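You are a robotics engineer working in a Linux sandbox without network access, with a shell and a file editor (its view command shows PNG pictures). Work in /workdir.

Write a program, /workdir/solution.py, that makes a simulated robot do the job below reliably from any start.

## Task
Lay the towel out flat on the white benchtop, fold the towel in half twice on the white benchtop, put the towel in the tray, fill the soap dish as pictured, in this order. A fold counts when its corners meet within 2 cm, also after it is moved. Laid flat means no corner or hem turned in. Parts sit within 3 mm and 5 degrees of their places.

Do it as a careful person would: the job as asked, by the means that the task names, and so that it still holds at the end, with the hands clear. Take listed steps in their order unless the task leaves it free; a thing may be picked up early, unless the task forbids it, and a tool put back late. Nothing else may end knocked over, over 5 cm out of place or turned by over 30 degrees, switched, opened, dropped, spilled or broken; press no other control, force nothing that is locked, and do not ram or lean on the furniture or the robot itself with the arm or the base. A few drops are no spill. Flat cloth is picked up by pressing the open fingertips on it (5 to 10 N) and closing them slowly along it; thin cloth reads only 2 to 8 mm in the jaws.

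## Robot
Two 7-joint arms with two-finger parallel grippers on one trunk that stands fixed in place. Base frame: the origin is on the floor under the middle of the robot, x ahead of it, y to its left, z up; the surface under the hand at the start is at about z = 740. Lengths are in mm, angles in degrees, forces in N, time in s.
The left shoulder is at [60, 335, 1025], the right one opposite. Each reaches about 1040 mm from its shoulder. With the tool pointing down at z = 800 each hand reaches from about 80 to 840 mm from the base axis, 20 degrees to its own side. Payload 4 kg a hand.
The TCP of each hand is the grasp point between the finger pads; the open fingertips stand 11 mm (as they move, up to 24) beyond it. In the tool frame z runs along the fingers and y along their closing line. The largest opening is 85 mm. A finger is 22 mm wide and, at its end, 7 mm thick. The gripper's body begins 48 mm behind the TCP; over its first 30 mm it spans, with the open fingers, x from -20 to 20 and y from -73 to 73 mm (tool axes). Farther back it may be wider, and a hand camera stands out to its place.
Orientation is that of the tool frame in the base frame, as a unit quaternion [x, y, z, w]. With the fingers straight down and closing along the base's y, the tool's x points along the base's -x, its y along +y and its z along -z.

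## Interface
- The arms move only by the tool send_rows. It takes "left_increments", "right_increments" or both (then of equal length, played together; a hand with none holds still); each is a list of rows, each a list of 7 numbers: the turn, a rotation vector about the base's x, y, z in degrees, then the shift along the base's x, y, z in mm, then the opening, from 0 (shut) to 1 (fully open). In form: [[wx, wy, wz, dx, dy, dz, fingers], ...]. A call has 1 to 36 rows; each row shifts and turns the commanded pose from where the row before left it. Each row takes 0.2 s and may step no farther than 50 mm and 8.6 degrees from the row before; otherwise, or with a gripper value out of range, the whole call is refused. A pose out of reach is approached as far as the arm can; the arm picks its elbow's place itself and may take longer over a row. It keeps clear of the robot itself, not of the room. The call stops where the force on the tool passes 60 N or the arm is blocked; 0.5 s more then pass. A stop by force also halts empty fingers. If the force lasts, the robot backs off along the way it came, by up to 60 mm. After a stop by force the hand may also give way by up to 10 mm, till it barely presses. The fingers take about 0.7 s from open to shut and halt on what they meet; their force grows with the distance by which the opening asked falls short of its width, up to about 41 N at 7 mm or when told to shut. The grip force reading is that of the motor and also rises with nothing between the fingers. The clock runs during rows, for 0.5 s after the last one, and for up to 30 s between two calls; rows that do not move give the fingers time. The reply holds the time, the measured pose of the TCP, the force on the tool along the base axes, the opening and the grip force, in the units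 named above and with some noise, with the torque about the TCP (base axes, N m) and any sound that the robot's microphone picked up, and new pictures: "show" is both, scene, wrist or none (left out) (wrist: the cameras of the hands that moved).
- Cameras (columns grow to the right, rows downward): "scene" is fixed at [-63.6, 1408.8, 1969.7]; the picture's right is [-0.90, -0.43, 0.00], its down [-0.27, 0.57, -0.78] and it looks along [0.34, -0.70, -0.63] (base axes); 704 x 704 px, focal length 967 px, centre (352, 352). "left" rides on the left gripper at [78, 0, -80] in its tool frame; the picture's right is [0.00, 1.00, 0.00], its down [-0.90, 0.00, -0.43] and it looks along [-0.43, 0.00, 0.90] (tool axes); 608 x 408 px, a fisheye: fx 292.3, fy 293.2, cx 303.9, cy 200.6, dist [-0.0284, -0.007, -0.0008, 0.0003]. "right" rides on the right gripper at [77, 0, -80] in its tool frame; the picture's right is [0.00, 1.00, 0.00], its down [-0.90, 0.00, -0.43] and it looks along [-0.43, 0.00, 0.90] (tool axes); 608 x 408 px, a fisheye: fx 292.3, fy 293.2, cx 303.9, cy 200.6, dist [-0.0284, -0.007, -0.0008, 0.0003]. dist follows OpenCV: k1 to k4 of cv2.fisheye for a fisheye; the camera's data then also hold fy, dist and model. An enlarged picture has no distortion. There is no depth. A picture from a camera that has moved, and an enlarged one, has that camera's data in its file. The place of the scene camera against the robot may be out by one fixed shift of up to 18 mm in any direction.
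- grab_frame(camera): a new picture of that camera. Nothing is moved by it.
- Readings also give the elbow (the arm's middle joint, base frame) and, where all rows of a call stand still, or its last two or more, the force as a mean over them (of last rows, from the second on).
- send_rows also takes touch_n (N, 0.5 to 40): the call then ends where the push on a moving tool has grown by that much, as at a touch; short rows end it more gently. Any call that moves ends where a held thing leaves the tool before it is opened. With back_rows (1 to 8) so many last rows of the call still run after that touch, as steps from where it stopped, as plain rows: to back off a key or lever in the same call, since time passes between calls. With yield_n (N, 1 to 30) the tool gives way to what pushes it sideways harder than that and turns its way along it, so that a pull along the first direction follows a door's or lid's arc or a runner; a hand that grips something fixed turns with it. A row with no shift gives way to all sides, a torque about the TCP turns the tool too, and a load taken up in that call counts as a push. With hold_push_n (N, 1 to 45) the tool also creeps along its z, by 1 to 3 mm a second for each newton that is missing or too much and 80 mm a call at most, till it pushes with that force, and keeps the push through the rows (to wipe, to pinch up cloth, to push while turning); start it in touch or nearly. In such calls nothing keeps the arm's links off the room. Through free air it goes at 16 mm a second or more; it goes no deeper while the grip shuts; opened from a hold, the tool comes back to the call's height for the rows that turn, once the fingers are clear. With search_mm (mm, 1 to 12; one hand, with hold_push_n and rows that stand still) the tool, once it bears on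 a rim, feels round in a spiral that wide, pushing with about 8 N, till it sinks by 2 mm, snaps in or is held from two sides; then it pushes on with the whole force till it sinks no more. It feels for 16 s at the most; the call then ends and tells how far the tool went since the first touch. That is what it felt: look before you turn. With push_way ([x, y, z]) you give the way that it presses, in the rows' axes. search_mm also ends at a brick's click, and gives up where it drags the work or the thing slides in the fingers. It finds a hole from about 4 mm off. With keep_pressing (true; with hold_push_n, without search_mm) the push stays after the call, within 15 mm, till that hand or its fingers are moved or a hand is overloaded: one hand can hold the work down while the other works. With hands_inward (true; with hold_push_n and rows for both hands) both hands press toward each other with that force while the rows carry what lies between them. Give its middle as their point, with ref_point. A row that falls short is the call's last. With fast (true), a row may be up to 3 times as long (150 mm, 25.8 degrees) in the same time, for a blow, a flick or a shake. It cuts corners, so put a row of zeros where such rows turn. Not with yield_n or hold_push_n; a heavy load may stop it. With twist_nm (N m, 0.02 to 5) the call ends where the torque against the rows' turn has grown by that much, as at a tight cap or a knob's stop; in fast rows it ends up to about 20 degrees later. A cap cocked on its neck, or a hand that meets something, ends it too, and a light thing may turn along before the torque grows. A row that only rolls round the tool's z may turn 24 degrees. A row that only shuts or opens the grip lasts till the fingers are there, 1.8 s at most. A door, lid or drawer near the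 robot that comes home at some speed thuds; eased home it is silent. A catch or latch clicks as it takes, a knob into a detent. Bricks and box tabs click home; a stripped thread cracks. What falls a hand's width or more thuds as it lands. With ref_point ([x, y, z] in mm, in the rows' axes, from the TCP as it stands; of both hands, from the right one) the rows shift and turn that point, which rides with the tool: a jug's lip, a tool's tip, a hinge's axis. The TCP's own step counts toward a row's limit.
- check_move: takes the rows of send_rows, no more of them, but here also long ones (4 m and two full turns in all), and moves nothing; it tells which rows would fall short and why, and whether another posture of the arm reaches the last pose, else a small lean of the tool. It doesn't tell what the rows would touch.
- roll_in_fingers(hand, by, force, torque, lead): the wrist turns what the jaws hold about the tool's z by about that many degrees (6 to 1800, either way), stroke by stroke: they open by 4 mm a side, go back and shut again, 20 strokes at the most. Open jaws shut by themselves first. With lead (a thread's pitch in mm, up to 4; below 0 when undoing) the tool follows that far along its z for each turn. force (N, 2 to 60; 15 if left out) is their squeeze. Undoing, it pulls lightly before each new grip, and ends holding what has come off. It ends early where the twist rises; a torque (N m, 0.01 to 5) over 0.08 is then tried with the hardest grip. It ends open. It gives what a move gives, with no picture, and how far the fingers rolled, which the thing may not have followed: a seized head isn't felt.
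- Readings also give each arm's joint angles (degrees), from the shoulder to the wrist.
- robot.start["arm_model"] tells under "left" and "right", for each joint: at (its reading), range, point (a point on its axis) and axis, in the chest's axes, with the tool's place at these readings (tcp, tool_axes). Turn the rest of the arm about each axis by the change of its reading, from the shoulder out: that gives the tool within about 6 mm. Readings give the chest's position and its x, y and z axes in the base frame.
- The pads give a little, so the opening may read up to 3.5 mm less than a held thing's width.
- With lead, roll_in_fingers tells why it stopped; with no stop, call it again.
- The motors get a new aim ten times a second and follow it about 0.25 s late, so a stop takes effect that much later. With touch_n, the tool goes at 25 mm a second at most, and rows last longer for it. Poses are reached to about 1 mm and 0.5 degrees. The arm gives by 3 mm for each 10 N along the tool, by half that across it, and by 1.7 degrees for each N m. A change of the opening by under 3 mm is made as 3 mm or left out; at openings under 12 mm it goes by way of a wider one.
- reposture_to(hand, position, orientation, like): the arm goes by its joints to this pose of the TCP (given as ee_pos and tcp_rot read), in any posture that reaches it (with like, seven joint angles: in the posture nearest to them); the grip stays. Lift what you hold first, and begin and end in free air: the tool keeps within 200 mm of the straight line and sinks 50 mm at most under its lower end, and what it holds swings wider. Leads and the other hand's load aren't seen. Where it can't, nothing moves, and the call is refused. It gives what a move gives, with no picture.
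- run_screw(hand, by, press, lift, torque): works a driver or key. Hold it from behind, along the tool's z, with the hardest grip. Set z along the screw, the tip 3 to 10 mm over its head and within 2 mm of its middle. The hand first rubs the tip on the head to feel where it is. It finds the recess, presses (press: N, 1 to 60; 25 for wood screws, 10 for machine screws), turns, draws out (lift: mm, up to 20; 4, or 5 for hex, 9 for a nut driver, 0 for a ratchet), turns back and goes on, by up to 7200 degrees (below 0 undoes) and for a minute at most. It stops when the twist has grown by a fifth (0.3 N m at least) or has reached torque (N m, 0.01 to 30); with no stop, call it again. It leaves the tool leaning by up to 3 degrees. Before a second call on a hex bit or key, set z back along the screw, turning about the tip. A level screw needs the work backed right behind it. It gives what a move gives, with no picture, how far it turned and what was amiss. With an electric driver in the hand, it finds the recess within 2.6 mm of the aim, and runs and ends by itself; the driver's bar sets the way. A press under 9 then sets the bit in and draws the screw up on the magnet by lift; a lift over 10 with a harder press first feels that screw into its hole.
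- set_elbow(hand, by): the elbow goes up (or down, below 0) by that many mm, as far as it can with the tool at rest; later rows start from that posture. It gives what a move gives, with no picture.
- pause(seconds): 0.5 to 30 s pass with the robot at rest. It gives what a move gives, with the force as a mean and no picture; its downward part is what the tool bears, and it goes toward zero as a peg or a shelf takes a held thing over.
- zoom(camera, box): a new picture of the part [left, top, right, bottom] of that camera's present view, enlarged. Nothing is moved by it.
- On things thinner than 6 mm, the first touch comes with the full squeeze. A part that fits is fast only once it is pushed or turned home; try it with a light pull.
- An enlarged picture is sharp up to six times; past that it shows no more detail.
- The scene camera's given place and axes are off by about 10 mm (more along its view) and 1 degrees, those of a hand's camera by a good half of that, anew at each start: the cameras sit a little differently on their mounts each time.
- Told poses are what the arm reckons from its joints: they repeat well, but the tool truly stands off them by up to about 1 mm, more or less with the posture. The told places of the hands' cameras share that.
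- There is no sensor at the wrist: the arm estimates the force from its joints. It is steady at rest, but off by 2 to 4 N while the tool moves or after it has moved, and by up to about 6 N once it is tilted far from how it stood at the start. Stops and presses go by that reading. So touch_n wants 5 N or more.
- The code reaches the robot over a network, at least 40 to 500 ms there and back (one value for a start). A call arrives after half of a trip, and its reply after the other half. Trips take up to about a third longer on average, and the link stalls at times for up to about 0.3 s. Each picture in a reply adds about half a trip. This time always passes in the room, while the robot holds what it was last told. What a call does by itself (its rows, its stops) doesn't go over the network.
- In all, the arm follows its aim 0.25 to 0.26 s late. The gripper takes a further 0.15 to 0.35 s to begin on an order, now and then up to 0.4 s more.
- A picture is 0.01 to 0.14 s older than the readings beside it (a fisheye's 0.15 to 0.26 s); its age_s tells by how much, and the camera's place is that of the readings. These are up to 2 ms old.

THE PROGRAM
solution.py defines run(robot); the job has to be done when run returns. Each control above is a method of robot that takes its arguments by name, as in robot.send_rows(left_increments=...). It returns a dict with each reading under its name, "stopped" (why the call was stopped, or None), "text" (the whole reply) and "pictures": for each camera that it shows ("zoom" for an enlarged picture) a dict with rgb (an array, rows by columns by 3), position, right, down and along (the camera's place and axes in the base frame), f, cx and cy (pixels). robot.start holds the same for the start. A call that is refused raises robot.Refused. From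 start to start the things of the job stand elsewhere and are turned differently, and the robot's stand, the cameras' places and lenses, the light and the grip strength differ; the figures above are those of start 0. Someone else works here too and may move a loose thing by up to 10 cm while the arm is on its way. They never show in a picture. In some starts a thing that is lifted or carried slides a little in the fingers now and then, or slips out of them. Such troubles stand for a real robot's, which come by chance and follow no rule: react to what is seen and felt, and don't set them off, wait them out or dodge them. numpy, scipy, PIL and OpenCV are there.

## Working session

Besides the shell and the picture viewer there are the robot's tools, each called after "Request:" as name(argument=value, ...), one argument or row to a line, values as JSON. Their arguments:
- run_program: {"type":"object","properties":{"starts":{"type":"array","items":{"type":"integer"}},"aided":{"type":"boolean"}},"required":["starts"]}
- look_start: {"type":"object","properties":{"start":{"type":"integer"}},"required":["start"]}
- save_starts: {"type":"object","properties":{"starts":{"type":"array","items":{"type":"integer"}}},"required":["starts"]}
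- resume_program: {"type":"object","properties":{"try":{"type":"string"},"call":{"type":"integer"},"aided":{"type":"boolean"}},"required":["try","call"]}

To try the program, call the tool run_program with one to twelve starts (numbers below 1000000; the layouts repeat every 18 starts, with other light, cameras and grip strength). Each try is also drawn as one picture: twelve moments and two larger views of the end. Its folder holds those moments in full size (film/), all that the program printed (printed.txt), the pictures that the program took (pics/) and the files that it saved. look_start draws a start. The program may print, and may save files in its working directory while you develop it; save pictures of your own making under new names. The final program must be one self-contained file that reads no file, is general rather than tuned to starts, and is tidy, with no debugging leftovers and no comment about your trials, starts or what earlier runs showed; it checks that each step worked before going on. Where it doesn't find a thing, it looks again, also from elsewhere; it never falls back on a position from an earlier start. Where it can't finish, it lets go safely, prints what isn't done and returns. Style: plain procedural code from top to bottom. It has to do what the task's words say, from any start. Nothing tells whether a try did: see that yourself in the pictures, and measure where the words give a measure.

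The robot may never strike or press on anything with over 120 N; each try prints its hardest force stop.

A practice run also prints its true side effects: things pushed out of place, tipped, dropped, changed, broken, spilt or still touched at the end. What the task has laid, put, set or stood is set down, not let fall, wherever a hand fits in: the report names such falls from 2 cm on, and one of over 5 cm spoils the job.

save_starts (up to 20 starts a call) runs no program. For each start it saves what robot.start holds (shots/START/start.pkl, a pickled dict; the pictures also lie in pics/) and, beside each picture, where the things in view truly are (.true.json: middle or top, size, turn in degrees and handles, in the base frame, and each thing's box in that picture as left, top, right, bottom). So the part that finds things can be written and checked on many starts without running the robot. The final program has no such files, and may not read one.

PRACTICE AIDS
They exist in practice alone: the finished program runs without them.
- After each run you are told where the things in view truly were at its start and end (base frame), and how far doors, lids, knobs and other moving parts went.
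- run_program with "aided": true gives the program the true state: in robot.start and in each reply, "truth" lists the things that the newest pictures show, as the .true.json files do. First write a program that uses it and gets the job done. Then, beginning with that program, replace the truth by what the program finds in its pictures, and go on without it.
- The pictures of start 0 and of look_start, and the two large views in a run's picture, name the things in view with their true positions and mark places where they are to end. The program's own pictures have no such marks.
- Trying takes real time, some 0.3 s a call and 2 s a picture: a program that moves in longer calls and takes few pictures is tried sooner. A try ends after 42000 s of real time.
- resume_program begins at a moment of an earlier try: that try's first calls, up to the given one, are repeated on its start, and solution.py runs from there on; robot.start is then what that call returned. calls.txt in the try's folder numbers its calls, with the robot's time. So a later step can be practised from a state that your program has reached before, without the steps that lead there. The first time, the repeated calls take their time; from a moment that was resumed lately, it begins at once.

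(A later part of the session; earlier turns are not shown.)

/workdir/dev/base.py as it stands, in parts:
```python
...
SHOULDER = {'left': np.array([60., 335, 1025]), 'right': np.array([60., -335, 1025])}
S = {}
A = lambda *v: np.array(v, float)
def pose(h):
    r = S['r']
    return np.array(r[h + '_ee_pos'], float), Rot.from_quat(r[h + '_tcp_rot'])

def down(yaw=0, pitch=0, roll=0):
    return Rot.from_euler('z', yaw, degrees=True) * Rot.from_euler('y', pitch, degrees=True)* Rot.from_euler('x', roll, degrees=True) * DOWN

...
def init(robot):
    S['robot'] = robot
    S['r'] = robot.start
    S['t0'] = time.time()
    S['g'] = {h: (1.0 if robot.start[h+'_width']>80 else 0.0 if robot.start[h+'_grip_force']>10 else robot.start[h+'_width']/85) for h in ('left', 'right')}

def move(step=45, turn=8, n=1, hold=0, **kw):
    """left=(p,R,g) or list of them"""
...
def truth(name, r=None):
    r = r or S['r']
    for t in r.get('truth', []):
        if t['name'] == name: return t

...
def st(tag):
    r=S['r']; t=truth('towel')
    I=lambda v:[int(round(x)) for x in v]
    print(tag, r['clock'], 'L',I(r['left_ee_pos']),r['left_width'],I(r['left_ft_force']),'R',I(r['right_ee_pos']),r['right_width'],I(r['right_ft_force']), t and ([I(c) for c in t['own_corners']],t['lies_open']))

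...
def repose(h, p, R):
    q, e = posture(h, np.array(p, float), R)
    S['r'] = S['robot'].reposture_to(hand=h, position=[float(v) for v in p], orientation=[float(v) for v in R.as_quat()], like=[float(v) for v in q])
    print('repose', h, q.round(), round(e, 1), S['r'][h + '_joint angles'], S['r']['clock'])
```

View /workdir/view/a.png

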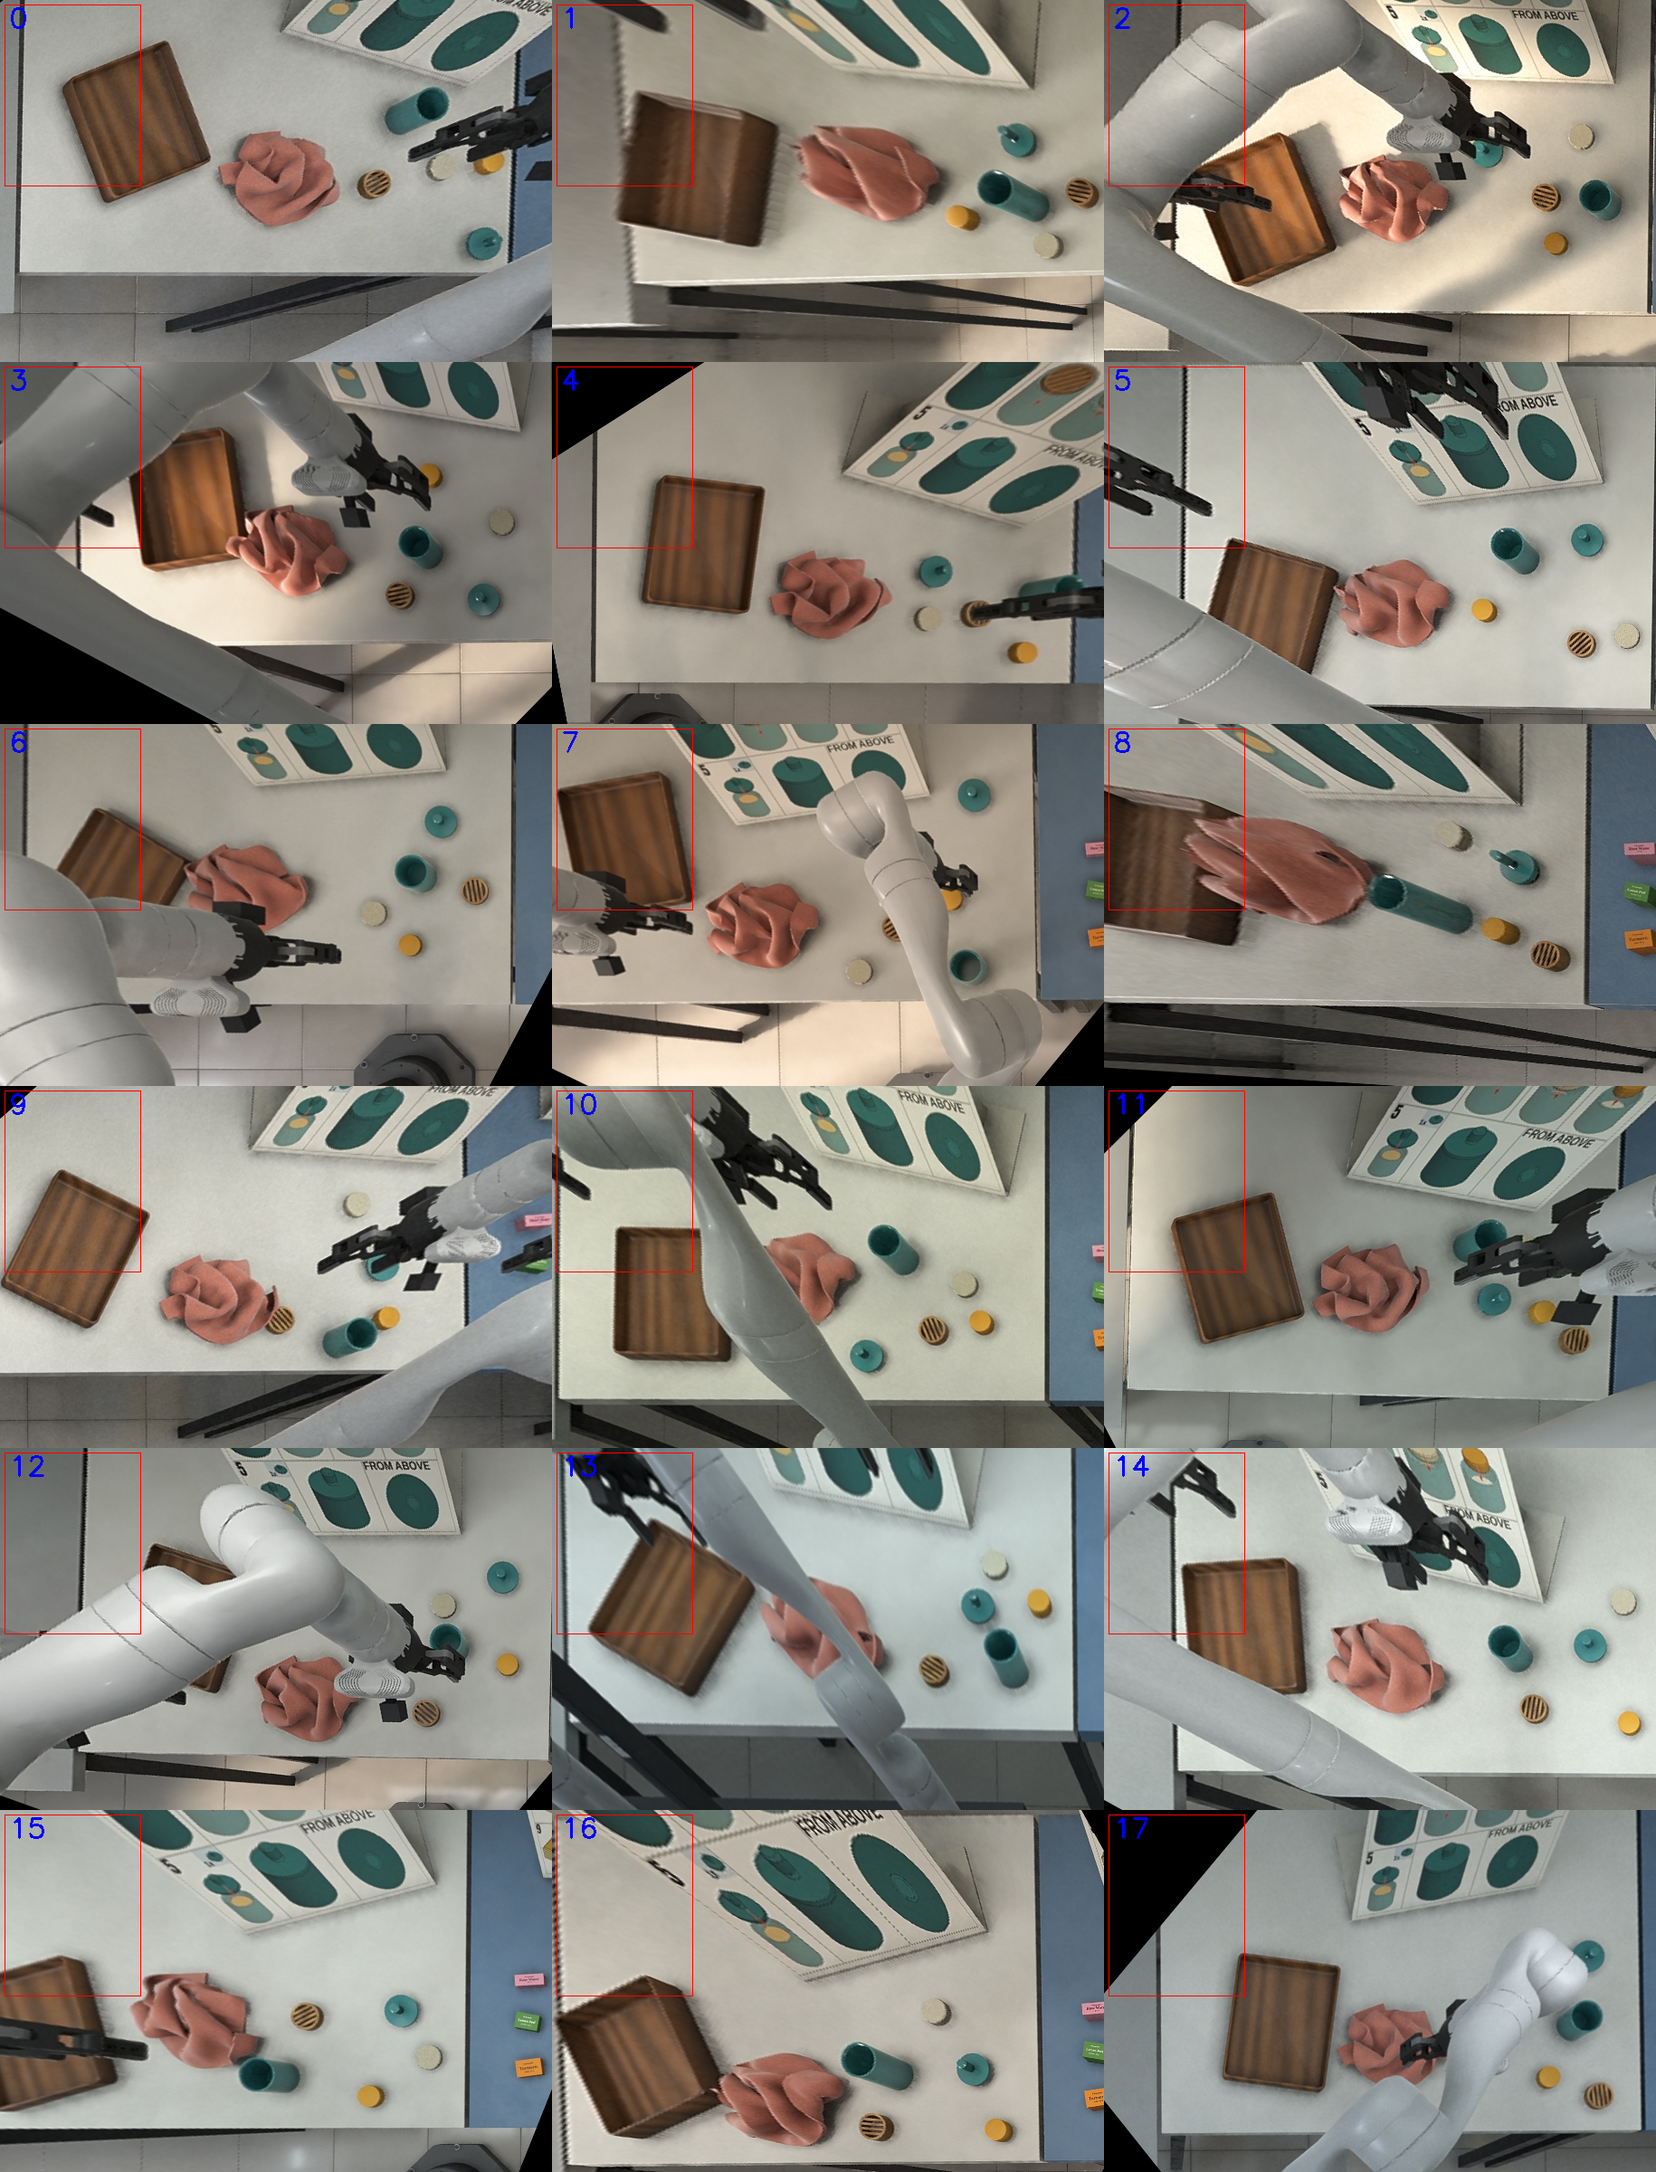

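```bash
cd /workdir; cat >> dev/base.py <<'EOF'

TZ = 740.
def unit(v): v = np.array(v, float); return v / np.linalg.norm(v)
def ang(v): return np.degrees(np.arctan2(v[1], v[0]))
def dirv(a): return A(np.cos(np.radians(a)), np.sin(np.radians(a)))
def tiplen(w): return np.sqrt(57.15**2 - (w/2 - 5.2)**2) - 32.5
SIDE = {'left': 1, 'right': -1}

def hand_pose(h, tip, yaw, side_lean=0, about_y=False, w=0):
    """TCP pose for lowest fingertip point at tip; leans for reach"""
    tip = np.array(tip, float); R0 = down(yaw)
    d = SHOULDER[h] - tip; d[2] = 0; d = unit(d)
    xt = R0.apply([1, 0, 0])
    for a in range(0, 70, 2):
        v = d * a + A(0, SIDE[h] * side_lean, 0)
        if about_y: v = xt * (v @ xt)
        R = Rot.from_rotvec(np.cross([0, 0, 1], v), degrees=True) * R0
        M = R.as_matrix()
        p = tip - M[:, 2] * tiplen(w) + A(0, 0, 11 * abs(M[2, 0]) + 9 * abs(M[2, 1]))
        if np.linalg.norm(p - M[:, 2] * 310 - SHOULDER[h]) < 712: break
    return p, R

def pick_yaw(h, p, close_dir, turn=0):
    az = ang(np.array(p[:2]) - SHOULDER[h][:2]) - SIDE[h] * 10
    c = (close_dir - 90 + turn / 2 - az - 90) % 180 + 90 + az
    return c - turn / 2

def cur_yaw(h):
    p, R = pose(h); az = ang(p - SHOULDER[h]) - SIDE[h] * 10
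    return (ang(R.apply([0, 1, 0])) - 90 - az) % 360 + az

def fly(tg, z=900, **kw):
    """tg: h -> (p,R,g,yaw): go over at height with yaw waypoints"""
    W = {}
    for h, (p, R, g, yaw) in tg.items():
        p0, R0 = pose(h); y0 = cur_yaw(h)
        up = A(p0[0], p0[1], max(p0[2], min(z, p0[2] + 100)))
        ov = A(p[0], p[1], max(p[2], min(z, p[2] + 100)))
        mid = (up + ov) / 2; mid[2] = max(mid[2], z)
        W[h] = [(up, None, None), (mid, hand_pose(h, mid - [0, 0, 24], (y0 + yaw) / 2)[1], g), (ov, R, g), (p, R, g)]
    return move(**W, **kw)

def park(h): return (A(400, SIDE[h] * 400, 1050), down(180), 1, 180)

def pinch2(pts, w=50, side_lean=0, force=7, n=6, show='wrist'):
    """pts: h -> (xy, yaw)"""
    T = {h: hand_pose(h, A(*p, TZ + 14), yaw, side_lean, True, w) for h, (p, yaw) in pts.items()}
    fly({h: (*T[h], w / 85, pts[h][1]) for h in pts})
    for h in pts:
        move(**{h: (pose(h)[0] - [0, 0, 20], None, None)}, touch_n=5, step=5)
    r = move(**{h: (None, None, 0) for h in pts}, n=n, hold=1, hold_push_n=force, show=show); st('shut')

def carry(W, **kw):
    """W: h -> list of (tip, yaw, side_lean)"""
    return move(**{h: [(*hand_pose(h, t, y, s), None) for t, y, s in v] for h, v in W.items()}, **kw)

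def tip(h):
    p, R = pose(h); return p + R.apply([0, 0, 24])

def release(hs, w=50):
    move(**{h: (None, None, w / 85) for h in hs}, n=3, hold=2)
    move(**{h: (pose(h)[0] + [0, 0, 70], None, None) for h in hs}, step=25)

def make_room(robot):
    T = {t['name']: t for t in robot.start['truth']}
    b = T['white benchtop']['top']; edge = b[0] - 370; tr = T['wash tray']
    u = dirv(tr['yaw']); v = A(-u[1], u[0])
    yt = min((A(*tr['top'][:2]) + a * 112.5 * u + c * 137.5 * v)[1] for a in (-1, 1) for c in (-1, 1))
    mid = A(edge + 180, yt - 230)
    P = {n: A(*T[n]['centre'][:2]) for n in ['soap dish', 'drain grid', 'loofah pad', 'round soap', 'dish lid']}
    for n in sorted(P, key=lambda n: P[n][1]):
        if P[n][1] < mid[1] - 280: continue
        best = None
        for x in np.arange(edge + 45, edge + 340, 10):
            for y in np.arange(b[1] - 475, mid[1] - 280, 10):
                c = min(100, min(np.linalg.norm(q - [x, y]) for k, q in P.items() if k != n)) - .01 * np.linalg.norm(P[n] - [x, y])
                if best is None or c > best[0]: best = (c, A(x, y))
        q = best[1]; wd = T[n]['size'][0]
        def room(a):
            return min(np.linalg.norm(o - (c + s * 45 * dirv(a))) for c in (P[n], q) for s in (-1, 1) for o in [P[k] for k in P if k != n] + [A(*T['towel']['centre'][:2]) + unit(P[n] - T['towel']['centre'][:2]) * 90])
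        a = max(range(0, 180, 15), key=room); yaw = pick_yaw('right', P[n], a)
        z = TZ + tiplen(wd) + (2 if n != 'soap dish' else 15)
        if n == 'dish lid': wd = 18; z = TZ + 24 + 15
        g = min(1, (wd + 16) / 85)
        fly({'right': (A(*P[n], z), down(yaw), g, yaw)})
        move(right=(None, None, 0), hold=2); print(n, S['r']['right_width'], q)
        move(right=[(A(*P[n], z + 65), None, None), (A(*q, z + 65), None, None), (A(*q, z + 1), None, None)], step=30)
        move(right=(None, None, g), hold=2)
        P[n] = q
    return mid, edge

def look(mid, other=True):
    tg = {'right': (A(mid[0] + 10, mid[1], 1100), down(180), 1, 180)}
    if other: move(left=(park('left')[0], *park('left')[1:3])) if abs(cur_yaw('left') - 180) < 170 else 0
    fly(tg, show='wrist')
    S['robot'].zoom(camera='right', box=[134, 0, 474, 340])
    st('look')
    return np.array(truth('towel')['own_corners'])[:, :2], np.array(truth('towel')['centre'])[:2]
EOF
cat > dev/e4.py <<'EOF'
def run(robot):
    init(robot)
    D = down(180); m = np.array(truth('towel')['centre'])
    s = {573:0, 638:1, 572:2, 570:3, 469:4, 444:5, 628:6, 538:7, 627:8, 532:9, 585:10, 555:11, 452:12, 513:13, 500:14, 554:15, 355:16, 511:17}[int(m[0])]
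    repose('left', park('left')[0], D); repose('right', [m[0], m[1]-100, 1050], D)
    mid, edge = make_room(robot)
    C, m = look(mid, False)
    w, ins = [(50, 18), (60, 25), (40, 15)][s % 3]
    u = unit(m - C[0]); p = C[0] + ins * u
    yaw = pick_yaw('right', p, ang(u) + 90, -90)
    pinch2({'right': (p, yaw)}, w)
    t = tip('right')
    carry({'right': [(t + [0, 0, 100], yaw, 0), (A(*m, 1000), yaw, 0), (A(mid[0], mid[1] + 100, 1230), yaw - 90, 0)]}, show='both'); st('hang')
    carry({'right': [(A(mid[0], mid[1] + 170, 1200), yaw - 90, 0), (A(mid[0], mid[1] + 60, 1000), yaw - 90, 0), (A(mid[0], mid[1] - 190, 775), yaw - 90, 0), (A(mid[0], mid[1] - 225, 750), yaw - 90, 0)]}); st('kite')
    release(['right'])
    C, m = look(mid, False)
    e = unit(C[3] - C[0]); nrm = A(-e[1], e[0]); nrm *= np.sign(nrm @ (m - C[0]))
    pa = C[0] + 28 * unit(m - C[0]); pb = C[3] - e * 25 + nrm * 15
    # lay toward the left with the right hand far
    turn = 90 + (90 - ang(e))
    ya = pick_yaw('right', pa, ang(m - C[0]) + 90, turn); yb = pick_yaw('left', pb, ang(e), turn)
    pinch2({'right': (pa, ya), 'left': (pb, yb)}, w)
    half = 122
    def both(c, z, a, sl, f):
        return {'left': (A(*(c + half * dirv(a)), z), yb + f * turn, sl), 'right': (A(*(c - half * dirv(a)), z), ya + f * turn, sl)}
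    def go(L, **kw): return carry({h: [x[h] for x in L] for h in ('left', 'right')}, **kw)
    c0 = (pa + pb) / 2
    go([both(c0, 850, ang(e), 0, 0), both(mid, 1170, ang(e), 5, 0)], show='both'); st('hang2')
    go([both(mid + [0, -80], 1170, ang(e) + turn / 2, 15, .5), both(mid + [0, -170], 1160, 180, 27, 1)], show='both'); st('turned')
    go([both(mid + [0, -150], 1100, 180, 27, 1), both(mid + [0, 130], 800, 180, 27, 1), both(mid + [0, 185], 748, 180, 27, 1)], show='both'); st('laid')
    release(['left', 'right'])
    C, m = look(mid)
EOF
cat dev/base.py dev/e4.py > solution.py
```

```text
(no output)
```

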